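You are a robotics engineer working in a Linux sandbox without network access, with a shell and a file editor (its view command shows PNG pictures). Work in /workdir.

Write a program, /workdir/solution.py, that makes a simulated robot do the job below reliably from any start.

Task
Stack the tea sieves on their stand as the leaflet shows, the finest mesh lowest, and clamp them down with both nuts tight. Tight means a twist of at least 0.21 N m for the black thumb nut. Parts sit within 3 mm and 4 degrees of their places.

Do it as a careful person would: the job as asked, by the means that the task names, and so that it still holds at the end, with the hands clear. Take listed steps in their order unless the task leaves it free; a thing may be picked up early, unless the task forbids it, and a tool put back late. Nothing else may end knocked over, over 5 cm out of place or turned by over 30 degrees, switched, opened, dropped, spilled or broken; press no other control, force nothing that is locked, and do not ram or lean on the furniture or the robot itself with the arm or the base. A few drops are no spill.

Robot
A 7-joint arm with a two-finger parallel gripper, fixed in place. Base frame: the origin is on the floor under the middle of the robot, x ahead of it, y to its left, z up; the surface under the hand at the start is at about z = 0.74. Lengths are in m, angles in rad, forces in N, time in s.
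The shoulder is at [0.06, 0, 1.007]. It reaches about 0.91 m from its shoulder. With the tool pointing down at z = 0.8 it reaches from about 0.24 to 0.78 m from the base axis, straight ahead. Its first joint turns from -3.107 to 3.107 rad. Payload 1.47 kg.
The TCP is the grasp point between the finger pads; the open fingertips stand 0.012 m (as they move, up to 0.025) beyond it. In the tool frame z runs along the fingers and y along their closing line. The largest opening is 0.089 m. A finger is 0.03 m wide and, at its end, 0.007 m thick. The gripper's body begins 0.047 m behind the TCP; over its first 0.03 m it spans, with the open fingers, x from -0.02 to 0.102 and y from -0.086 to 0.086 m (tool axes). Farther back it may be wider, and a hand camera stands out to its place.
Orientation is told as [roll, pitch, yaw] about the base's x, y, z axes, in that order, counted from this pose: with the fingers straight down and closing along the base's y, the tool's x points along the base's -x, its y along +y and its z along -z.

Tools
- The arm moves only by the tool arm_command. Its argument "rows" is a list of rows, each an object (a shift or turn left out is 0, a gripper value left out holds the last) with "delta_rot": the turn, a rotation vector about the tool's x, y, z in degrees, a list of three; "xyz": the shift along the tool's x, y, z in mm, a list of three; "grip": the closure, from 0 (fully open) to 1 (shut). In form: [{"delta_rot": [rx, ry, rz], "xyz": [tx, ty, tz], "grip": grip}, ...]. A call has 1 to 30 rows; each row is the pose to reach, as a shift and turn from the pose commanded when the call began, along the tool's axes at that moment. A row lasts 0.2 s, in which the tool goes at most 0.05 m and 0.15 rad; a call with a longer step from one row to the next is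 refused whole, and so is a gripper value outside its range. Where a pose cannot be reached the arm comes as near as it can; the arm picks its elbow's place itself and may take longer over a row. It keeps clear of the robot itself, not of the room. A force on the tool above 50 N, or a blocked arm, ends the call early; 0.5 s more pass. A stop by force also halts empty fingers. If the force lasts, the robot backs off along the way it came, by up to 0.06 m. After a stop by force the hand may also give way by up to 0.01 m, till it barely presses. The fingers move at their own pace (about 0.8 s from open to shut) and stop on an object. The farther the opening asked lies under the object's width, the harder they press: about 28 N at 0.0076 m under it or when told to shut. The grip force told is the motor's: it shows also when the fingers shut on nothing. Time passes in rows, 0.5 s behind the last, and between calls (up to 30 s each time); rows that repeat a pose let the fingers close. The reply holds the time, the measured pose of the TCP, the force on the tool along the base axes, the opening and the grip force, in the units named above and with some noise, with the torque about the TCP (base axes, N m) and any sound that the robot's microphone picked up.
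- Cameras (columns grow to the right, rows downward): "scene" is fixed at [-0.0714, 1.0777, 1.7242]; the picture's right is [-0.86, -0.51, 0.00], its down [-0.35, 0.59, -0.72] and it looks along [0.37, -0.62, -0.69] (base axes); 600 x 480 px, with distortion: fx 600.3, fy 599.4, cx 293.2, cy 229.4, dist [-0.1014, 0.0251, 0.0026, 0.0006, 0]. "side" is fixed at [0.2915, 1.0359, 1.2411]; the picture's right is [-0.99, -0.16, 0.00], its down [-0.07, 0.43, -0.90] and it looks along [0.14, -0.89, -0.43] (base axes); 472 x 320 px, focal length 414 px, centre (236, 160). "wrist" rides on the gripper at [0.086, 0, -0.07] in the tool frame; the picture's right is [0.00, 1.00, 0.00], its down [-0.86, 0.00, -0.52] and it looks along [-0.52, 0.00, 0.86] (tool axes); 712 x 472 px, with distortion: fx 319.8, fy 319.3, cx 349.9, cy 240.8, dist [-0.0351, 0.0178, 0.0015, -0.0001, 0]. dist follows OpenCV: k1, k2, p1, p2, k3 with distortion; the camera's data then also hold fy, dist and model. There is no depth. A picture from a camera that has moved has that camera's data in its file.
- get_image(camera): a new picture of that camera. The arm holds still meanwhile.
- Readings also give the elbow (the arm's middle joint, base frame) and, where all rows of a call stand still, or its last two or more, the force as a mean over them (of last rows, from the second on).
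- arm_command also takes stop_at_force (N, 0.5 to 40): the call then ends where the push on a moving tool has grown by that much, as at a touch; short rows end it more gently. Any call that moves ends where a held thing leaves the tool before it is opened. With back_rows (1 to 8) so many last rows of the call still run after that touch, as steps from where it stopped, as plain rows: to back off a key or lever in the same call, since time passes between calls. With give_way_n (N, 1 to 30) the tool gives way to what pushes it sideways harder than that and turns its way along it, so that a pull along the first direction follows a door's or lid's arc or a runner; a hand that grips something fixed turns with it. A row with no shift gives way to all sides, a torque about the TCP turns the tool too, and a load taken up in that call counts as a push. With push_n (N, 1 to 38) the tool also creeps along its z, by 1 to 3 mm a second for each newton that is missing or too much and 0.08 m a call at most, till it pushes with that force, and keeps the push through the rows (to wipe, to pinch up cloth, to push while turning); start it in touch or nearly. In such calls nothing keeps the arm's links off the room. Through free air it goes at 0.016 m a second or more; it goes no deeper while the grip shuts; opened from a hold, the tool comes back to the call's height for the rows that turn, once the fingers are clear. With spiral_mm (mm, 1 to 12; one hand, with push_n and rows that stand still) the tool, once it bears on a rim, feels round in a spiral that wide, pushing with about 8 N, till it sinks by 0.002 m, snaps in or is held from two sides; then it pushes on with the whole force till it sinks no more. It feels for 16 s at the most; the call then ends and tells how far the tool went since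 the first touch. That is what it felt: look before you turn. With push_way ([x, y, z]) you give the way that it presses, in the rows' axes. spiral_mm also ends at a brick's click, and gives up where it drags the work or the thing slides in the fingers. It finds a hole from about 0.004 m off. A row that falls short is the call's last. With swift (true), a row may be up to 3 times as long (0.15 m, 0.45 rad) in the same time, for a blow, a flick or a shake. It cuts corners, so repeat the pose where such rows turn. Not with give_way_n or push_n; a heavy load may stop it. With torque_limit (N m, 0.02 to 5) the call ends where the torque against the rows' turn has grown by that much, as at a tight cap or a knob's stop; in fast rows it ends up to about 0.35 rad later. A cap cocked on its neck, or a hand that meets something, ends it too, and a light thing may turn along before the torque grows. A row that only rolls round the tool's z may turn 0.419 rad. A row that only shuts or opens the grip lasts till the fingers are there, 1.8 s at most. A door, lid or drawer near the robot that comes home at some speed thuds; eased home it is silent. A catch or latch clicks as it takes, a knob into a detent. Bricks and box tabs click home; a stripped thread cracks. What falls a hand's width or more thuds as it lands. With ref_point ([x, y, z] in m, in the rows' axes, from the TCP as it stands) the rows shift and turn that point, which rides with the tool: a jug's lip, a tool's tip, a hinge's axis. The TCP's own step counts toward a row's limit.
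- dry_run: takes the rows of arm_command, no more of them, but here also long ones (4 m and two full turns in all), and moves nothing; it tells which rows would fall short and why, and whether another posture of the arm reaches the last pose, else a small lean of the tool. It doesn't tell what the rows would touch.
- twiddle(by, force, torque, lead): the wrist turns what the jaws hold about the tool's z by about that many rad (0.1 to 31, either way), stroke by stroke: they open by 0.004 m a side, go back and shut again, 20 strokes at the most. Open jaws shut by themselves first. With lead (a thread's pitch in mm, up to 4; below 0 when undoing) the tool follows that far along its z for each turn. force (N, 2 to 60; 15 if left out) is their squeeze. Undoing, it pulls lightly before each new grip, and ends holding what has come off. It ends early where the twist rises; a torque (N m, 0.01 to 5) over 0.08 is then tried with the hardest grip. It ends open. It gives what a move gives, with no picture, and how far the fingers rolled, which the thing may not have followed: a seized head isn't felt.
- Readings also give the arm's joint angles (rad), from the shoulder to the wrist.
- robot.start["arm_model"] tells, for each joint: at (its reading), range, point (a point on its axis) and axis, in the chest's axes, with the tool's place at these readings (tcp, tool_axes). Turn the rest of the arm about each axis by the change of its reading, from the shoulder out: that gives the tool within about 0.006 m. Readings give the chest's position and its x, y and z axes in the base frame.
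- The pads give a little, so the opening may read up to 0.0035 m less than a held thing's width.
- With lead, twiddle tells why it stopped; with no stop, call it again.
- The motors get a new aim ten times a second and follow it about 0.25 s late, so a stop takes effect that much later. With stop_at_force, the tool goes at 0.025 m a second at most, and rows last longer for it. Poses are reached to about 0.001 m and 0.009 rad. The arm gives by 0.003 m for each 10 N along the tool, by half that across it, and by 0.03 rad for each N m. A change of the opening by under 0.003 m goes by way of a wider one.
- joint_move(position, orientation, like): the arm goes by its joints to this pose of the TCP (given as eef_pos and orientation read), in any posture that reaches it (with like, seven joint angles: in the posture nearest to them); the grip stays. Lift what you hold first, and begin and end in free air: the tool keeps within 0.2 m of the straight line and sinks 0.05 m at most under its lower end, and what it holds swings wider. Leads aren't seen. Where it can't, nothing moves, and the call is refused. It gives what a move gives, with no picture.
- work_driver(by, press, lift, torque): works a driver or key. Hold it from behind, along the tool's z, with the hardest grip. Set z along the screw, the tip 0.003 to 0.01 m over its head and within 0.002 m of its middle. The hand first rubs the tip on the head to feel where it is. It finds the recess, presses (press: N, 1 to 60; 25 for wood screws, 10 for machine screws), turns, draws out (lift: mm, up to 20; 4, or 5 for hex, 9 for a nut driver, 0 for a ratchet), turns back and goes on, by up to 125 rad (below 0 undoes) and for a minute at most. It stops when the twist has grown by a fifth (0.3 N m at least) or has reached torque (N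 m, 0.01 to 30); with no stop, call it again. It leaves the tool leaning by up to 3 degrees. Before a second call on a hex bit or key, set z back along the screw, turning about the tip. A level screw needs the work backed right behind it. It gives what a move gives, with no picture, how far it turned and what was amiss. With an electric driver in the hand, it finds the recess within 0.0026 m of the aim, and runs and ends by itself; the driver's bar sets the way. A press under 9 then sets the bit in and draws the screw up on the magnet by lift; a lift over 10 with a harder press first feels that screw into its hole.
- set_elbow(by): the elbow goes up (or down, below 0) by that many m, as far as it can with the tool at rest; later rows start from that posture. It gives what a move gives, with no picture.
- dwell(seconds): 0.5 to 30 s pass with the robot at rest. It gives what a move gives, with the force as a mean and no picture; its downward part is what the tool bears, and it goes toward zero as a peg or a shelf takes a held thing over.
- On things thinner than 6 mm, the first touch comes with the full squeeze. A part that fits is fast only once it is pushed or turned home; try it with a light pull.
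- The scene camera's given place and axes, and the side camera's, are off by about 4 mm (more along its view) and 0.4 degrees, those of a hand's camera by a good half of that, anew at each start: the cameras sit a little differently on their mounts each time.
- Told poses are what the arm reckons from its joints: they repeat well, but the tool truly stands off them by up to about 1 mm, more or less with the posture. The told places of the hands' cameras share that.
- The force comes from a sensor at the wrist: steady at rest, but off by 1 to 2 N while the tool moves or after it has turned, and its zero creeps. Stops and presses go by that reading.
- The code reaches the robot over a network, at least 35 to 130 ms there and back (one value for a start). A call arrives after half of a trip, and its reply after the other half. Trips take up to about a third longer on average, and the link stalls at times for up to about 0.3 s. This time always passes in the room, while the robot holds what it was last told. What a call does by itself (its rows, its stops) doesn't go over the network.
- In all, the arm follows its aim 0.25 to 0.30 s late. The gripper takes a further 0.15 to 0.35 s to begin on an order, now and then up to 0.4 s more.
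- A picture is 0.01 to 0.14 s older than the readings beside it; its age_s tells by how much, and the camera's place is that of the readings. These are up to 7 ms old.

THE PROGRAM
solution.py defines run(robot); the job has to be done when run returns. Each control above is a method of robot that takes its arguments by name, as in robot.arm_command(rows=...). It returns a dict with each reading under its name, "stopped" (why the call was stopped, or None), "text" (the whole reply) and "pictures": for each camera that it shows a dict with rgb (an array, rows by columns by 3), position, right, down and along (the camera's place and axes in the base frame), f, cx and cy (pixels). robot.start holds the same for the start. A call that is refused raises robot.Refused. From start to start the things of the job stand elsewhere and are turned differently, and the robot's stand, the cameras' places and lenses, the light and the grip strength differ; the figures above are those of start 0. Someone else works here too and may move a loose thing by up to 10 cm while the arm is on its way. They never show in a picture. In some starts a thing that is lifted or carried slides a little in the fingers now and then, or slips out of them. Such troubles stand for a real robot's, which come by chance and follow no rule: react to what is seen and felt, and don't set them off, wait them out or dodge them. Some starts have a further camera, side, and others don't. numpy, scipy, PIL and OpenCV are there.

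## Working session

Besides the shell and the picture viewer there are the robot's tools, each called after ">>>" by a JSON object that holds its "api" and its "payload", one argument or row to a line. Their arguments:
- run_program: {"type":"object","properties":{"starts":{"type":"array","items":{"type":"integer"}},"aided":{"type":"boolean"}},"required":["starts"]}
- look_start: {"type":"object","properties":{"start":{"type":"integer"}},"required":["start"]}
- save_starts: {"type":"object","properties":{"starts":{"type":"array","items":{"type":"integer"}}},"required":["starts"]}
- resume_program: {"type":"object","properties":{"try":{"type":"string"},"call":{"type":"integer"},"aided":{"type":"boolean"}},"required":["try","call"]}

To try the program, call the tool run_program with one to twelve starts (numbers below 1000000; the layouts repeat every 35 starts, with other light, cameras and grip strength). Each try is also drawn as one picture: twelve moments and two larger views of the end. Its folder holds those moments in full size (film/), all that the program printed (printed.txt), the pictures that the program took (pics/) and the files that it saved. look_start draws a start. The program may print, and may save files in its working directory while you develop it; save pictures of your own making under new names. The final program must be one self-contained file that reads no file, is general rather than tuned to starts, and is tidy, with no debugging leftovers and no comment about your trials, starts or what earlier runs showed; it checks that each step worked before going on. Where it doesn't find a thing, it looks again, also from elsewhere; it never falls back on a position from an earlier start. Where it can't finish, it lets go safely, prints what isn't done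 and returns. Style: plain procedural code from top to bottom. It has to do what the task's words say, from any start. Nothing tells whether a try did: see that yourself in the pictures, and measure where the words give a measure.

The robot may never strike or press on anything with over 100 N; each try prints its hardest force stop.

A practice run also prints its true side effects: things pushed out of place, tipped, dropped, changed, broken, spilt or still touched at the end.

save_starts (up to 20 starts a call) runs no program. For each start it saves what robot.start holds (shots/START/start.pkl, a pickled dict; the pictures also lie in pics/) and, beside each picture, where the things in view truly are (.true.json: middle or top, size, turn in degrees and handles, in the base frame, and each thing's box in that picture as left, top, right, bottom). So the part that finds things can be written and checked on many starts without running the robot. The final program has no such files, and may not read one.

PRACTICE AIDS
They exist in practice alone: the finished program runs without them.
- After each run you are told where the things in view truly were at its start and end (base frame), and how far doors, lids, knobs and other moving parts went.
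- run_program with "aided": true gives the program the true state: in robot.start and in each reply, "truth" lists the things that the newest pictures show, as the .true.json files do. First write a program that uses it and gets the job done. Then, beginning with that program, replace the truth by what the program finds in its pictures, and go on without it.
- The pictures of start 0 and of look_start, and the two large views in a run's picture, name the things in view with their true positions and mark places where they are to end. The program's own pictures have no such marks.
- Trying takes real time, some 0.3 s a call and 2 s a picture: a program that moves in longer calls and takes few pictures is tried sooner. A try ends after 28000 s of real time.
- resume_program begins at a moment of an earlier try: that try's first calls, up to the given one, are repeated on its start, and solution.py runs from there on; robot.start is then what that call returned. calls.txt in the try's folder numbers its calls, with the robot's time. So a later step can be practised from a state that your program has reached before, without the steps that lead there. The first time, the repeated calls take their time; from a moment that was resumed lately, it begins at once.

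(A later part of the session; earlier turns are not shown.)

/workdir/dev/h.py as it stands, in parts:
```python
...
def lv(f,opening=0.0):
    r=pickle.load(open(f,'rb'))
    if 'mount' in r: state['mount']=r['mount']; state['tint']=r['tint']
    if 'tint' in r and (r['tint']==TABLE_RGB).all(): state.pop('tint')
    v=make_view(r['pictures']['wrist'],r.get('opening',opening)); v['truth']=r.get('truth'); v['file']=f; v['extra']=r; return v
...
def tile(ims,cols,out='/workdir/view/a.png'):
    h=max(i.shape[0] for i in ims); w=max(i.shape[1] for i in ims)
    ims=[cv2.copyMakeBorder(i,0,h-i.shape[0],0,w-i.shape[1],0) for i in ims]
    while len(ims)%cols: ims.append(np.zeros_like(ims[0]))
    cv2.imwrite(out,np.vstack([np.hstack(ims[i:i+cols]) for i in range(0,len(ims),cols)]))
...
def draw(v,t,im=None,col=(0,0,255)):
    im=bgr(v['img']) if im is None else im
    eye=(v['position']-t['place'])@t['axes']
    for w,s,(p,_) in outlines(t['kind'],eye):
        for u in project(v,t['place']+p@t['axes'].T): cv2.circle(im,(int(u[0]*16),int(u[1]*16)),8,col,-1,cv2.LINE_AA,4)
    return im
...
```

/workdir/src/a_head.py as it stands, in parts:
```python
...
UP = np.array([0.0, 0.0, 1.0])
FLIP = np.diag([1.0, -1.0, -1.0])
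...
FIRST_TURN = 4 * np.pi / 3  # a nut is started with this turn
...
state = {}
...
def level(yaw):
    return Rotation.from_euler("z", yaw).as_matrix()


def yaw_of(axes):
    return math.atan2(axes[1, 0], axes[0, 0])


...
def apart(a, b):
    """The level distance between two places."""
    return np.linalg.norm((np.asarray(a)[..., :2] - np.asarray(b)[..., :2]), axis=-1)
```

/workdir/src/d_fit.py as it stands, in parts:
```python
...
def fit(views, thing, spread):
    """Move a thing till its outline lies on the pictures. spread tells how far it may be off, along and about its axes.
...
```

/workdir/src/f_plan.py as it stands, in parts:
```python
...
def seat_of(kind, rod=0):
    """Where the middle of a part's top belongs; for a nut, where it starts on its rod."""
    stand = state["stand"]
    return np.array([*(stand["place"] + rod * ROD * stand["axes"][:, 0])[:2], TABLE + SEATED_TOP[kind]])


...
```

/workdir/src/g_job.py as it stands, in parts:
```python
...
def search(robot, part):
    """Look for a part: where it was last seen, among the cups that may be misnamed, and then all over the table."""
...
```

>>> {"api": "resume_program", "payload": {
  "try": "runs/040_start37",
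  "call": 242,
  "aided": true
}}

```text
start 37: the program ran to its end; ended at 476 s after 73 calls; force stops 0; side effects: sieves nut1 is still touched; picture: runs/048_start37/film.png
truly, at the start (base frame, m): sieve stand middle [0.527, 0.343, 0.836], turned -45.0 degrees; sieve pan middle [0.78, 0.13, 0.754], turned -25.0 degrees; black test sieve middle [0.293, 0.357, 0.754], turned -134.0 degrees; yellow test sieve middle [0.582, 0.169, 0.754], turned 43.0 degrees; green test sieve middle [0.307, 0.628, 0.754], turned -151.0 degrees; blue test sieve middle [0.712, 0.307, 0.754], turned 129.0 degrees; red test sieve middle [0.421, 0.515, 0.754], turned 125.0 degrees; sieve lid middle [0.16, 0.534, 0.752], turned 2.0 degrees; clamp bar middle [0.407, 0.265, 0.754], turned 174.0 degrees; black thumb nut middle [0.67, 0.061, 0.75], turned -49.0 degrees; black thumb nut middle [0.622, 0.014, 0.75], turned 43.0 degrees
truly, at the end (base frame, m): sieve stand middle [0.526, 0.344, 0.836], turned -45.0 degrees; sieve pan middle [0.525, 0.343, 0.77], turned 10.0 degrees; black test sieve middle [0.524, 0.344, 0.792], turned -159.0 degrees; yellow test sieve middle [0.524, 0.344, 0.814], turned 75.0 degrees; green test sieve middle [0.523, 0.344, 0.836], turned 150.0 degrees; blue test sieve middle [0.522, 0.344, 0.858], turned 114.0 degrees; red test sieve middle [0.523, 0.343, 0.88], turned 127.0 degrees; sieve lid middle [0.524, 0.344, 0.9], turned -56.0 degrees; clamp bar middle [0.527, 0.344, 0.911], turned 135.0 degrees; black thumb nut middle [0.573, 0.297, 0.936], turned 71.0 degrees; black thumb nut middle [0.479, 0.39, 0.964], turned 75.0 degrees; sieve leaflet middle [0.58, 0.715, 0.873], turned -47.0 degrees
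```

>>> {"api": "resume_program", "payload": {
  "try": "runs/040_start37",
  "call": 242,
  "aided": true
}}

```text
start 37: the program ran to its end; ended at 491 s after 71 calls; force stops 0; side effects: sieves nut1 is still touched; picture: runs/049_start37/film.png
truly, at the start (base frame, m): sieve stand middle [0.527, 0.343, 0.836], turned -45.0 degrees; sieve pan middle [0.78, 0.13, 0.754], turned -25.0 degrees; black test sieve middle [0.293, 0.357, 0.754], turned -134.0 degrees; yellow test sieve middle [0.582, 0.169, 0.754], turned 43.0 degrees; green test sieve middle [0.307, 0.628, 0.754], turned -151.0 degrees; blue test sieve middle [0.712, 0.307, 0.754], turned 129.0 degrees; red test sieve middle [0.421, 0.515, 0.754], turned 125.0 degrees; sieve lid middle [0.16, 0.534, 0.752], turned 2.0 degrees; clamp bar middle [0.407, 0.265, 0.754], turned 174.0 degrees; black thumb nut middle [0.67, 0.061, 0.75], turned -49.0 degrees; black thumb nut middle [0.622, 0.014, 0.75], turned 43.0 degrees
truly, at the end (base frame, m): sieve stand middle [0.526, 0.344, 0.836], turned -45.0 degrees; sieve pan middle [0.526, 0.344, 0.77], turned 6.0 degrees; black test sieve middle [0.526, 0.345, 0.792], turned -163.0 degrees; yellow test sieve middle [0.525, 0.345, 0.814], turned 73.0 degrees; green test sieve middle [0.525, 0.344, 0.836], turned 150.0 degrees; blue test sieve middle [0.523, 0.344, 0.858], turned 114.0 degrees; red test sieve middle [0.522, 0.344, 0.88], turned 128.0 degrees; sieve lid middle [0.521, 0.344, 0.9], turned -55.0 degrees; clamp bar middle [0.526, 0.344, 0.911], turned 135.0 degrees; black thumb nut middle [0.573, 0.297, 0.936], turned 71.0 degrees; black thumb nut middle [0.479, 0.389, 0.964], turned 74.0 degrees; sieve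 leaflet middle [0.58, 0.715, 0.873], turned -47.0 degrees
```

>>> {"api": "resume_program", "payload": {
  "try": "runs/040_start37",
  "call": 242,
  "aided": true
}}

```text
start 37: the program ran to its end; ended at 485 s after 65 calls; force stops 0; side effects: sieves nut1 is still touched; picture: runs/050_start37/film.png
truly, at the start (base frame, m): sieve stand middle [0.527, 0.343, 0.836], turned -45.0 degrees; sieve pan middle [0.78, 0.13, 0.754], turned -25.0 degrees; black test sieve middle [0.293, 0.357, 0.754], turned -134.0 degrees; yellow test sieve middle [0.582, 0.169, 0.754], turned 43.0 degrees; green test sieve middle [0.307, 0.628, 0.754], turned -151.0 degrees; blue test sieve middle [0.712, 0.307, 0.754], turned 129.0 degrees; red test sieve middle [0.421, 0.515, 0.754], turned 125.0 degrees; sieve lid middle [0.16, 0.534, 0.752], turned 2.0 degrees; clamp bar middle [0.407, 0.265, 0.754], turned 174.0 degrees; black thumb nut middle [0.67, 0.061, 0.75], turned -49.0 degrees; black thumb nut middle [0.622, 0.014, 0.75], turned 43.0 degrees
truly, at the end (base frame, m): sieve stand middle [0.524, 0.342, 0.836], turned -44.0 degrees; sieve pan middle [0.523, 0.342, 0.77], turned 8.0 degrees; black test sieve middle [0.522, 0.342, 0.792], turned -158.0 degrees; yellow test sieve middle [0.521, 0.343, 0.814], turned 76.0 degrees; green test sieve middle [0.522, 0.343, 0.836], turned 152.0 degrees; blue test sieve middle [0.522, 0.344, 0.858], turned 116.0 degrees; red test sieve middle [0.523, 0.344, 0.88], turned 129.0 degrees; sieve lid middle [0.523, 0.344, 0.9], turned -56.0 degrees; clamp bar middle [0.523, 0.343, 0.911], turned 137.0 degrees; black thumb nut middle [0.571, 0.297, 0.936], turned 72.0 degrees; black thumb nut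 middle [0.479, 0.39, 0.964], turned 75.0 degrees; sieve leaflet middle [0.58, 0.715, 0.873], turned -47.0 degrees
```

```bash
cd /workdir; for r in 047 048 049 050; do grep -E "VARIANT|RESULT|Error" runs/${r}_start37/printed.txt; done
```

```text
VARIANT base
RESULT k=0 mouth-top=[-1.1  1.4 -0.3] F=[-0.1 -0.2  1.1] stand [0. 0. 0.] sieves moved [0. 0. 0. 0. 0. 0. 0.] sum 0.0
RESULT k=1 mouth-top=[ 1.  -0.8 -1.8] F=[ 0.2 -0.1  0.1] stand [0. 0. 0.] sieves moved [0. 0. 0. 0. 0. 0. 0.] sum 0.0
RESULT k=2 mouth-top=[ 0.5 -0.2 -2. ] F=[ 5.2  3.4 -2.3] stand [-1.  0.  0.] sieves moved [1.  1.  1.  1.  0.  1.  1.4] sum 6.4
RESULT k=3 mouth-top=[ 0.5  0.1 -1.7] F=[-0.1 -0.6 -0.1] stand [0. 0. 0.] sieves moved [0.  1.  2.2 2.2 1.  2.  1. ] sum 9.5
RESULT k=4 mouth-top=[-0.8  1.1 -0.2] F=[-0.2  0.1  0.9] stand [0. 0. 0.] sieves moved [0. 0. 0. 0. 0. 0. 0.] sum 0.0
RESULT k=5 mouth-top=[ 1.2 -0.5 -1.9] F=[-0.2  0.   0.1] stand [0. 0. 0.] sieves moved [0. 0. 0. 0. 0. 0. 0.] sum 0.0
RESULT k=6 mouth-top=[ 0.6 -0.3 -2. ] F=[2.4 0.9 0. ] stand [0. 0. 0.] sieves moved [2.2 3.2 2.  2.  2.  3.2 2. ] sum 16.6
RESULT k=7 mouth-top=[ 0.8 -0.1 -1.7] F=[-0.9 -2.5  0.4] stand [0. 0. 0.] sieves moved [2.2 2.2 2.2 4.1 4.1 6.1 4.1] sum 25.2
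RESULT k=8 mouth-top=[ 1.4 -0.4 -1.7] F=[ 1.9 -1.7  0.3] stand [0. 1. 0.] sieves moved [0. 1. 1. 1. 1. 1. 0.] sum 5.0
RESULT k=9 mouth-top=[ 1.1 -0.5 -1.9] F=[-0.2  0.2  0.2] stand [0. 0. 0.] sieves moved [0. 0. 0. 0. 0. 0. 0.] sum 0.0
VARIANT light
RESULT k=0 mouth-top=[-0.8  1.5 -0.4] F=[-0.5  0.   0.5] stand [0. 0. 0.] sieves moved [0. 0. 0. 0. 0. 0. 0.] sum 0.0
RESULT k=1 mouth-top=[ 1.4 -0.6 -1.7] F=[-0.3 -0.2  0.1] stand [0. 0. 0.] sieves moved [0. 0. 0. 0. 0. 0. 0.] sum 0.0
RESULT k=2 mouth-top=[ 1.  -0.  -1.1] F=[ 3.1  3.1 -1.2] stand [0. 0. 0.] sieves moved [1.  1.4 1.  1.  1.4 1.4 1.4] sum 8.7
RESULT k=3 mouth-top=[ 0.8  0.5 -2.1] F=[ 0.4  0.1 -1.5] stand [0. 0. 0.] sieves moved [0.  1.  0.  1.4 1.4 1.4 1. ] sum 6.2
RESULT k=4 mouth-top=[-1.3  1.3 -0.7] F=[-0.1 -0.2  0.7] stand [0. 0. 0.] sieves moved [0. 0. 0. 0. 0. 0. 0.] sum 0.0
RESULT k=5 mouth-top=[ 1.2 -0.4 -1.8] F=[0.3 0.3 0.2] stand [0. 0. 0.] sieves moved [0. 0. 0. 0. 0. 0. 0.] sum 0.0
RESULT k=6 mouth-top=[ 0.5 -0.1 -2.2] F=[ 2.5  2.8 -0.4] stand [-1.  0.  0.] sieves moved [1.4 0.  0.  2.  2.  3.6 2.8] sum 11.8
RESULT k=7 mouth-top=[ 1.3 -1.  -2.5] F=[-0.7 -2.5  0.7] stand [0. 0. 0.] sieves moved [2.  2.  2.  1.4 1.  2.2 2. ] sum 12.7
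RESULT k=8 mouth-top=[ 1.8 -1.5 -1.8] F=[0.2 0.  0. ] stand [0. 1. 0.] sieves moved [2.  4.  4.1 5.  5.  4.1 3. ] sum 27.2
RESULT k=9 mouth-top=[ 1.1 -0.8 -2.2] F=[-0.8 -0.8  0.2] stand [0. 0. 0.] sieves moved [0. 1. 0. 0. 0. 0. 0.] sum 1.0
VARIANT slow
RESULT k=0 mouth-top=[-1.2  1.3 -0.3] F=[0.2 0.1 2.6] stand [0. 0. 0.] sieves moved [0. 0. 0. 0. 0. 0. 0.] sum 0.0
RESULT k=1 mouth-top=[ 1.2 -0.6 -1.9] F=[-0.8 -0.1 -0.5] stand [0. 0. 0.] sieves moved [0. 0. 0. 0. 0. 0. 0.] sum 0.0
RESULT k=2 mouth-top=[ 0.4 -0.1 -2. ] F=[ 4.4  3.5 -0.7] stand [-1.  0.  0.] sieves moved [1.  1.  2.  1.4 1.  2.2 3. ] sum 11.7
RESULT k=3 mouth-top=[ 1.  -0.4 -2. ] F=[-1.1 -3.7  0.4] stand [0. 0. 0.] sieves moved [0. 1. 0. 1. 0. 1. 0.] sum 3.0
RESULT k=4 mouth-top=[-0.8  1.7 -0.6] F=[0.1 0.2 2.1] stand [0. 0. 0.] sieves moved [0. 0. 0. 0. 0. 0. 0.] sum 0.0
RESULT k=5 mouth-top=[ 1.1 -0.8 -2. ] F=[ 0.1  0.1 -0.1] stand [0. 0. 0.] sieves moved [0. 1. 1. 0. 1. 0. 0.] sum 3.0
RESULT k=6 mouth-top=[ 1.8  0.1 -1.5] F=[ 5.5  3.9 -1.4] stand [0. 1. 0.] sieves moved [2.2 2.2 2.  0.  1.  1.  1. ] sum 9.5
RESULT k=7 mouth-top=[ 1.  -0.4 -1.9] F=[-1.1 -2.5  0.3] stand [0. 0. 0.] sieves moved [2.  2.2 3.2 2.2 3.2 3.  3. ] sum 18.8
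RESULT k=8 mouth-top=[ 0.8 -0.1 -1.9] F=[ 3.4  0.1 -0.7] stand [0. 0. 0.] sieves moved [1.  1.  2.  2.  2.  2.2 1.4] sum 11.7
RESULT k=9 mouth-top=[ 1.4 -0.4 -1.9] F=[-1.5 -0.3 -0.4] stand [0. 0. 0.] sieves moved [0. 1. 1. 0. 0. 0. 0.] sum 2.0
VARIANT light slow
RESULT k=0 mouth-top=[-1.   1.2 -0.5] F=[-0.3 -0.2  2.5] stand [0. 0. 0.] sieves moved [0. 0. 0. 0. 0. 0. 0.] sum 0.0
RESULT k=1 mouth-top=[ 1.2 -0.8 -1.7] F=[ 1.5  1.4 -1. ] stand [-2.  0.  1.] sieves moved [1.  1.  2.2 1.  0.  1.  1. ] sum 7.2
RESULT k=2 mouth-top=[ 0.3 -0.2 -1.9] F=[ 3.9  3.2 -1. ] stand [0. 0. 0.] sieves moved [1.  2.  1.  1.  2.  2.2 2.8] sum 12.1
RESULT k=3 mouth-top=[ 0.9 -0.7 -1.9] F=[-1.5 -4.   1.2] stand [0. 0. 0.] sieves moved [2.2 2.2 1.4 1.4 1.4 2.  2.2] sum 13.0
RESULT k=4 mouth-top=[ 0.1  0.1 -2.4] F=[ 0.7 -2.4 -1.2] stand [-1.  0. -1.] sieves moved [1.4 2.2 2.  2.  2.2 1.4 1.4] sum 12.7
RESULT k=5 mouth-top=[ 0.7 -0.8 -2.1] F=[ 0.4  1.3 -2.2] stand [ 0. -1.  1.] sieves moved [0. 1. 0. 0. 1. 0. 0.] sum 2.0
RESULT k=6 mouth-top=[-3.5 -3.  -3.1] F=[-5.8 -5.8  1.1] stand [0. 0. 0.] sieves moved [2.2 3.2 3.2 1.4 0.  1.4 2.2] sum 13.6
RESULT k=7 mouth-top=[ 0.7  1.4 -0.6] F=[0.1 0.1 2. ] stand [0. 0. 0.] sieves moved [0. 0. 0. 0. 0. 0. 0.] sum 0.0
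RESULT k=8 mouth-top=[-1.4 -0.1 -0.5] F=[-0.3  0.   2.6] stand [0. 0. 0.] sieves moved [0. 0. 0. 0. 0. 0. 0.] sum 0.0
RESULT k=9 mouth-top=[ 1.2 -0.3 -0.4] F=[-0.1 -0.5  2.5] stand [0. 0. 0.] sieves moved [0. 0. 0. 0. 0. 0. 0.] sum 0.0
```

```bash
cd /workdir/dev; cat > t58.py <<'E'
from h import *
import re
rows=[];ims=[]
for d in sorted(sum([glob.glob(f'../runs/{n}_start*') for n in sys.argv[1:]],[])):
    L=open(d+'/printed.txt').read().split('\n')
    P=lambda l:np.array([float(x) for x in re.search(r'pos=\[([^\]]*)\]',l)[1].split()])
    F=lambda l:np.array([float(x) for x in re.search(r'F=\[([^\]]*)\]',l)[1].split()])
    for i,l in enumerate(L):
        if '> aim_nut' not in l: continue
        f=f"{d}/v{int(re.search(r'#([0-9]+) image',L[i+1])[1]):03d}.pkl"
        v=lv(f); state['stand']=v['extra']['stand']; pl,ax=v['tool']
        top0=min([seat_of('nut',r)-UP*0.021 for r in(-1,1)],key=lambda p:apart(p,pl))
        held=fit([v],dict(kind='nut',place=pl+ax@(0,0,0.0085),axes=ax@FLIP),(0.0015, 0.0005, 0.0015, 0, 0.03, 0))
        mouth=(held['place']-0.021*held['axes'][:,2]-pl)@ax
        rod=fit([v],dict(kind='rod',place=top0,axes=level(0)),(0.001,0.001,0,0,0,0))
        t=[x for x in L[i:] if "'stop_at_force': 4" in x][0]; tw=[x for x in L[i:] if "push_n" in x][0]
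        R=level(yaw_of(ax))@FLIP
        felt=P(t)+R@mouth+F(t)*0.00015
        both=(P(t)+F(t)*0.00015+R@mouth+P(tw)+F(tw)*0.00015+R@level(FIRST_TURN)@mouth)/2
        rows.append([held['share'],rod['share'],*mouth*1000,*((rod['place']-top0)@R*1000)[:2],*((felt-rod['place'])@R*1000),*((both-rod['place'])@R*1000)[:2]])
        print(f[8:],' '.join('%5.2f'%x for x in rows[-1]))
        im=draw(v,held); im=draw(v,rod,im)[230:400,280:420]; ims.append(cv2.resize(im,None,fx=1.5,fy=1.5,interpolation=cv2.INTER_CUBIC))
rows=np.array(rows); print('shares | mouth | rod-gauge xy | felt-rod xyz | both'); print(rows.mean(0).round(2)); print(rows.std(0).round(2)); tile(ims,6)
E
python t58.py 037 038 039 040
```

```text
037_start34/v003.pkl  0.96  1.00  0.56 -0.18 29.51 -1.51 -0.04 -0.37  0.53  1.38 -0.11  0.94
038_start29/v003.pkl  1.00  0.98 -0.11 -0.05 29.47 -1.15 -1.30 -0.07 -0.94  0.97 -0.04 -1.06
039_start31/v003.pkl  0.77  0.98 -0.05 -0.12 28.95 -1.08 -0.88 -0.26 -0.76  0.91 -0.14 -0.82
040_start35/v200.pkl  1.00  0.91 -0.88 -0.00 29.88  0.15 -0.52 -0.65 -0.68  1.63 -0.88 -0.62
040_start35/v255.pkl  0.96  0.58 -1.31 -0.06 30.06  0.31  0.46 -0.64 -0.41  1.93 -0.40 -0.14
040_start36/v227.pkl  1.00  0.98  0.42  0.04 29.20 -0.29 -0.45  0.26  0.22  0.87  0.84  0.59
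040_start36/v277.pkl  1.00  1.00  0.39  0.00 29.66 -0.60 -0.11  0.47  0.33  0.95  1.12  0.60
040_start37/v185.pkl  1.00  1.00 -0.24  0.01 29.69 -1.02 -0.51 -0.69  0.39  1.82 -0.09  0.53
040_start37/v237.pkl  1.00  1.00 -0.79 -0.05 29.63 -0.86 -0.92 -0.93  1.02  2.37 -0.25  1.14
040_start40/v191.pkl  0.96  0.97 -0.14  0.14 29.61  0.41 -0.05 -0.63 -0.06  1.23 -0.03  0.09
040_start40/v245.pkl  0.96  0.88 -0.36  0.07 29.75 -0.67 -0.92 -0.14  0.04  1.56  0.32  0.16
040_start41/v208.pkl  1.00  0.85 -0.16 -0.02 29.51  0.17 -0.47 -0.38 -0.25  1.83  0.36  0.14
040_start41/v262.pkl  1.00  0.57  0.27  0.04 29.75 -0.89  0.04  0.05  0.10  1.69  0.89  0.48
040_start42/v298.pkl  1.00  0.90  0.84 -0.01 29.95  0.72 -0.21  0.03  0.19  1.30  0.54  0.30
040_start42/v376.pkl  1.00  0.98 -0.69  0.01 29.52 -0.28  0.37  0.32  0.25  1.48  0.83  0.39
040_start43/v191.pkl  1.00  1.00  0.31  0.23 28.96 -1.09  0.52 -0.54  0.33  0.56  0.42  0.40
040_start43/v241.pkl  0.96  1.00  0.21  0.16 29.15 -1.08 -0.62 -0.02  0.25  0.78  1.01  0.38
shares | mouth | rod-gauge xy | felt-rod xyz | both
[ 0.98  0.92 -0.1   0.01 29.54 -0.52 -0.33 -0.25  0.03  1.37  0.26  0.21]
[0.05 0.13 0.55 0.1  0.31 0.64 0.51 0.39 0.49 0.47 0.55 0.57]
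```

View /workdir/view/a.png

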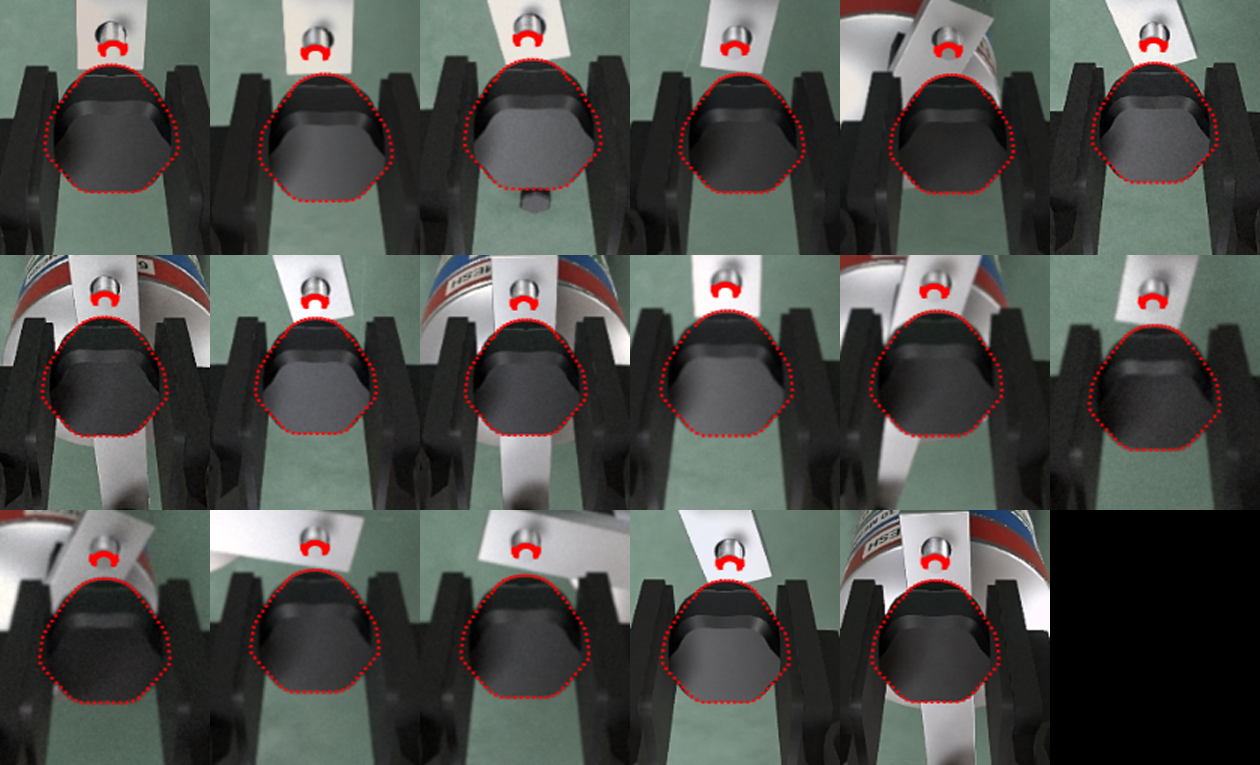

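```bash
cd /workdir; wc -l src/*.py; cat src/a_head.py src/b_move.py
```

```text
  110 src/a_head.py
  137 src/b_move.py
   95 src/c_see.py
  189 src/d_fit.py
  122 src/e_find.py
  194 src/f_plan.py
  535 src/g_job.py
 1382 total
"""Stack the tea sieves on their stand, finest mesh lowest, and clamp them with both thumb nuts.

A thing is a dict: its kind (which part it is, and how it lies), the middle of its top (place) and
its axes. A station is a pose of the tool as (x, y, z, spin), where spin is the turn of the last
joint; the tool points straight down there, or leans outward just enough to reach. The hand's
heading is the way that its camera's side faces.
"""
import math

import cv2
import numpy as np
from scipy import ndimage
from scipy.spatial import ConvexHull
from scipy.spatial.transform import Rotation

UP = np.array([0.0, 0.0, 1.0])
FLIP = np.diag([1.0, -1.0, -1.0])

# The robot.
SHOULDER = np.array([0.06, 0.0, 1.007])
TOOL_DOWN = np.diag([-1.0, 1.0, -1.0])
UPPER_ARM, FOREARM, WRIST_OFFSET, TOOL_LENGTH = 0.2977, 0.3512, 0.076, 0.247
STRETCH = 0.64              # farthest distance from shoulder to wrist that is used
SPIN_LIMIT = 2.7            # farthest turn of the last joint that is used
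OPENING = 0.089
CAMERA = np.array([0.0857, 0.0, -0.071])
CAMERA_AXES = np.array([[0.0, -0.8558, -0.5173], [1.0, 0.0, 0.0], [0.0, -0.5173, 0.8558]])
FINGER_EDGES = np.array([[(15.75, 51.75, -5.4), (15.75, 51.75, 6.6)], [(15.75, 49.0, 9.18), (15.75, 46.5, 9.1)],
                         [(9.7, 44.4, 9.64), (-8.3, 44.4, 9.64)], [(-14.07, 44.4, 2.6), (-14.07, 44.4, -14.4)],
                         [(15.75, 52.64, -22.4), (15.75, 52.64, -11.4)]]) / 1000
HAND = np.array([(x, y, 0.025) for x in (-0.012, 0.012) for y in (-0.016, 0.016)]
                + [(x, y, -0.047) for x in (-0.033, 0.0, 0.033) for y in (-0.05, -0.017, 0.017, 0.05)]
                + [(0, -0.04, -0.025), (0, 0.04, -0.025), (0, -0.07, -0.05), (0, 0.07, -0.05)]
                + [(0.06, 0, -0.06), (0.08, 0, -0.055), (0.1, -0.01, -0.06), (0.1, 0.01, -0.06)])

# The kit. Heights are counted from the table.
TABLE = 0.74
TABLE_RGB = np.array([0.82, 1.0, 0.89], np.float32)
CUPS = ["pan", "black", "yellow", "green", "blue", "red"]       # the leaflet's order, from below
STEPS = CUPS + ["lid", "bar", "first nut", "second nut", "tightening"]
WALL_RGB = {"black": (0.22, 0.25, 0.24), "yellow": (0.95, 0.79, 0.25), "green": (0.27, 0.5, 0.33),
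            "blue": (0.22, 0.39, 0.61), "red": (0.67, 0.27, 0.25)}
BRASS_RGB = (1.0, 0.92, 0.66)
RIM, LID_RIM, SPIGOT = 0.051, 0.016, 0.006
PLATE, PLATE_TOP, RING_TOP = (0.085, 0.062), 0.014, 0.022
BAR, BAR_THICKNESS, FOOT = (0.08, 0.011), 0.01, 0.0413
ROD, ROD_RADIUS, ROD_TOP, LEAD = 0.066, 0.004, 0.193, 0.00125
EASEL_TOP = 0.27
LYING_NUTS = ["nut on its side", "nut aslant on its side"]     # on the knob's rim alone, or on the boss too
HEIGHT = {**dict.fromkeys(CUPS, 0.028), "lid": 0.024,
          "bar": 0.028, "bar on its side": 0.022, "bar upside down": 0.01,
          "nut": 0.021, "nut on its side": 0.027, "nut aslant on its side": 0.028, "nut upside down": 0.021}
SEATED_TOP = {**{cup: 0.044 + 0.022 * k for k, cup in enumerate(CUPS)}, "lid": 0.172, "bar": 0.185,
              "nut": ROD_TOP + 0.021}

# How each kind is held: TCP over its top, opening before the grasp, width read when it is held.
HOLD = {**dict.fromkeys(CUPS, (0.006, 0.022, 0.0046)), "lid": (0.0125, 0.04, 0.0196),
        "bar": (0.009, 0.04, 0.022), "bar on its side": (0.008, 0.03, 0.008), "bar upside down": (0.016, 0.04, 0.022),
        "nut": (0.0085, 0.044, 0.0268), "nut upside down": (0.006, 0.046, 0.0268),
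        **dict.fromkeys(LYING_NUTS, (0.002, 0.046, 0.029))}
# Where it is pinched, in its own axes: x, y and the hand's heading. A spare pinch only serves to move it into the open.
PINCHES = {**dict.fromkeys(CUPS, [(0, y, 0) for y in (-0.0494, 0.0494)]),
           **dict.fromkeys(["lid", "bar", "bar upside down", "nut"], [(0, 0, 0)]),
           "bar on its side": [(x, 0.023, np.pi / 2) for x in (-FOOT, FOOT)],
           **dict.fromkeys(LYING_NUTS, [(0.006, 0, 0)]), "nut upside down": [(0.004, 0, 0)]}
SPARE_PINCHES = {**dict.fromkeys(["bar", "bar upside down"], [(x, 0, 0) for x in (-0.07, 0.07)]),
                 "bar on its side": [(x, 0.023, -np.pi / 2) for x in (-FOOT, FOOT)],
                 **dict.fromkeys(LYING_NUTS, [(0.006, 0, np.pi)])}
# How many headings of the hand fit it. The round parts take any.
SYMMETRY = {"bar": 2, "bar upside down": 2, "nut": 6, "nut upside down": 6, **dict.fromkeys(["bar on its side"] + LYING_NUTS, 1)}

TRAVEL = TABLE + 0.32       # the empty hand clears everything at this height
LIFT = 0.042                # a part is carried this high, just over the loose ones
GENTLE = 0.02               # and this far in a row
STAGE = 0.175               # it is raised this far beside the stand
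FIRST_TURN = 4 * np.pi / 3  # a nut is started with this turn
FREE_RUN = 30.0             # a nut turns this far, in rad, and is still just clear of the bar
TWISTS = ((0.25, 10.0), (0.5, 2.5))     # N m and rad at most; the wrist's reading peaks well over what the nut keeps

state = {}


def unit(vectors):
    return vectors / (np.linalg.norm(vectors, axis=-1, keepdims=True) + 1e-12)


def wrap(angle):
    return (angle + np.pi) % (2 * np.pi) - np.pi


def level(yaw):
    return Rotation.from_euler("z", yaw).as_matrix()


def yaw_of(axes):
    return math.atan2(axes[1, 0], axes[0, 0])


def tilt_of(axes):
    return math.acos(min(1.0, abs(axes[2, 2])))


def part_of(kind):
    return kind.split()[0]


def apart(a, b):
    """The level distance between two places."""
    return np.linalg.norm((np.asarray(a)[..., :2] - np.asarray(b)[..., :2]), axis=-1)


# ---------------------------------------------------------------- moving

def azimuth(places):
    return np.arctan2(places[..., 1], places[..., 0] - SHOULDER[0])


def on_arc(turn, radius, z):
    return np.array([SHOULDER[0] + radius * math.cos(turn), radius * math.sin(turn), z])


def lean_at(places):
    """How far the tool has to lean outward to reach these places."""
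    arm = places[..., :3] - SHOULDER
    far, hand = np.linalg.norm(arm, axis=-1), math.hypot(TOOL_LENGTH, WRIST_OFFSET)
    slack = np.arccos(np.clip((far ** 2 + hand ** 2 - STRETCH ** 2) / (2 * far * hand), -1, 1))
    return np.maximum(0, np.arctan2(apart(places, SHOULDER), -arm[..., 2]) - math.atan2(WRIST_OFFSET, TOOL_LENGTH) - slack)


def attitude(stations):
    angles = np.stack([azimuth(stations), -lean_at(stations), -stations[..., 3]], -1)
    return Rotation.from_euler("ZYZ", angles.reshape(-1, 3)).as_matrix().reshape(*angles.shape, 3) @ FLIP


def pitched(heading, pitch):
    """The tool's axes, pitched from straight down; below 0 the camera's side goes up."""
    return level(heading) @ Rotation.from_euler("y", pitch).as_matrix() @ FLIP


def station(place, heading):
    return np.append(place, wrap(azimuth(place) - heading))


def raised(at, by):
    return at + np.array([0, 0, by, 0])


def posture(place, axes):
    """Joint angles near a pose, with the elbow up."""
    wrist = place - TOOL_LENGTH * axes[:, 2] - SHOULDER
    turn = math.atan2(wrist[1], wrist[0])
    lean = math.atan2(axes[:, 2] @ level(turn)[:, 0], -axes[2, 2])
    out = math.hypot(*wrist[:2]) - WRIST_OFFSET * math.cos(lean)
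    high = wrist[2] - WRIST_OFFSET * math.sin(lean)
    a, b, c = UPPER_ARM, FOREARM, min(math.hypot(out, high), STRETCH)
    shoulder = math.atan2(out, high) - math.acos((a * a + c * c - b * b) / (2 * a * c)) - 0.177
    elbow = np.pi + 0.4 - math.acos((a * a + b * b - c * c) / (2 * a * b))
    return [turn, shoulder, 0.0, elbow, 0.0, np.pi - shoulder - elbow - lean, float(wrap(turn - yaw_of(axes)))]


def measured_pose():
    reply = state["reply"]
    return np.array(reply["eef_pos"]), Rotation.from_euler("xyz", reply["orientation"]).as_matrix() @ TOOL_DOWN


def note(reply, pose=None):
    """Keep a reply, and the pose that the next rows will count from."""
    state["reply"] = reply
    state["place"], state["axes"] = measured_pose() if pose is None or reply["stopped"] else pose
    return not reply["stopped"]


def follow(robot, poses, step=0.048, opening=None, settle=False, **options):
    """Move the tool through poses. False if something stopped it."""
    dense, place, axes = [], state["place"], state["axes"]
    for goal, goal_axes in poses:
        turn = Rotation.from_matrix(axes.T @ goal_axes).as_rotvec()
        count = max(1, math.ceil(np.linalg.norm(goal - place) / step), math.ceil(np.linalg.norm(turn) / 0.145))
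        dense += [(place + (goal - place) * k / count, axes @ Rotation.from_rotvec(turn * k / count).as_matrix())
                  for k in range(1, count + 1)]
        place, axes = goal, goal_axes
    dense += dense[-1:] * settle
    for first in range(0, len(dense), 30):
        rows = [dict(xyz=((place - state["place"]) @ state["axes"] * 1000).tolist(),
                     delta_rot=Rotation.from_matrix(state["axes"].T @ axes).as_rotvec(degrees=True).tolist(),
                     **({} if opening is None else {"grip": 1 - opening / OPENING}))
                for place, axes in dense[first:first + 30]]
        if not note(robot.arm_command(rows=rows, **options), dense[first + len(rows) - 1]):
            return False
    return True


def between(stations):
    """The poses along straight ways from station to station, a row apart."""
    poses = []
    for a, b in zip(stations, stations[1:]):
        turn = abs(b[3] - a[3] - wrap(azimuth(b) - azimuth(a))) + abs(lean_at(b) - lean_at(a))
        count = max(1, math.ceil(np.linalg.norm((b - a)[:3]) / 0.046), math.ceil(turn / 0.12))
        poses += [(at[:3], attitude(at)) for at in np.linspace(a, b, count + 1)[1:]]
    return poses


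def here():
    return station(state["place"], yaw_of(state["axes"]))


def shift(robot, by, **options):
    return follow(robot, [(state["place"] + by, state["axes"])], **options)


def touch(robot, depth, force, step):
    """Go down gently, by depth at most (up, if below 0). True if the tool met something."""
    place, axes = state["place"], state["axes"]
    if shift(robot, -UP * depth, step=step, stop_at_force=force):
        return False
    if apart(place, state["place"]) < 0.002:
        state["place"], state["axes"] = np.array([*place[:2], state["place"][2]]), axes
    return True


def grip(robot, opening):
    note(robot.arm_command(rows=[dict(grip=1 - opening / OPENING)]), (state["place"], state["axes"]))
    return state["reply"]["gripper_width"]


def rise(robot, opening=None):
    """Take the empty hand straight up, clear of everything."""
    if state["place"][2] < TRAVEL - 0.01:
        follow(robot, between([here(), raised(here(), TRAVEL - state["place"][2])]), opening=opening)


def swing(robot, place, axes):
    """Go to a pose high over the table."""
    rise(robot)
    angles = Rotation.from_matrix(axes @ TOOL_DOWN.T).as_euler("xyz")
    try:
        return note(robot.joint_move(position=place.tolist(), orientation=angles.tolist(), like=posture(place, axes)),
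                    (place, axes))
    except robot.Refused:
        return follow(robot, between([here(), station(place, yaw_of(axes))]) + [(place, axes)], settle=True)


def visit(robot, goal, opening):
    """Bring the empty hand to a station from above."""
    over = raised(goal, max(0.0, TRAVEL - goal[2]))
    return swing(robot, over[:3], attitude(over)) and follow(robot, between([over, goal]), opening=opening, settle=True)
```

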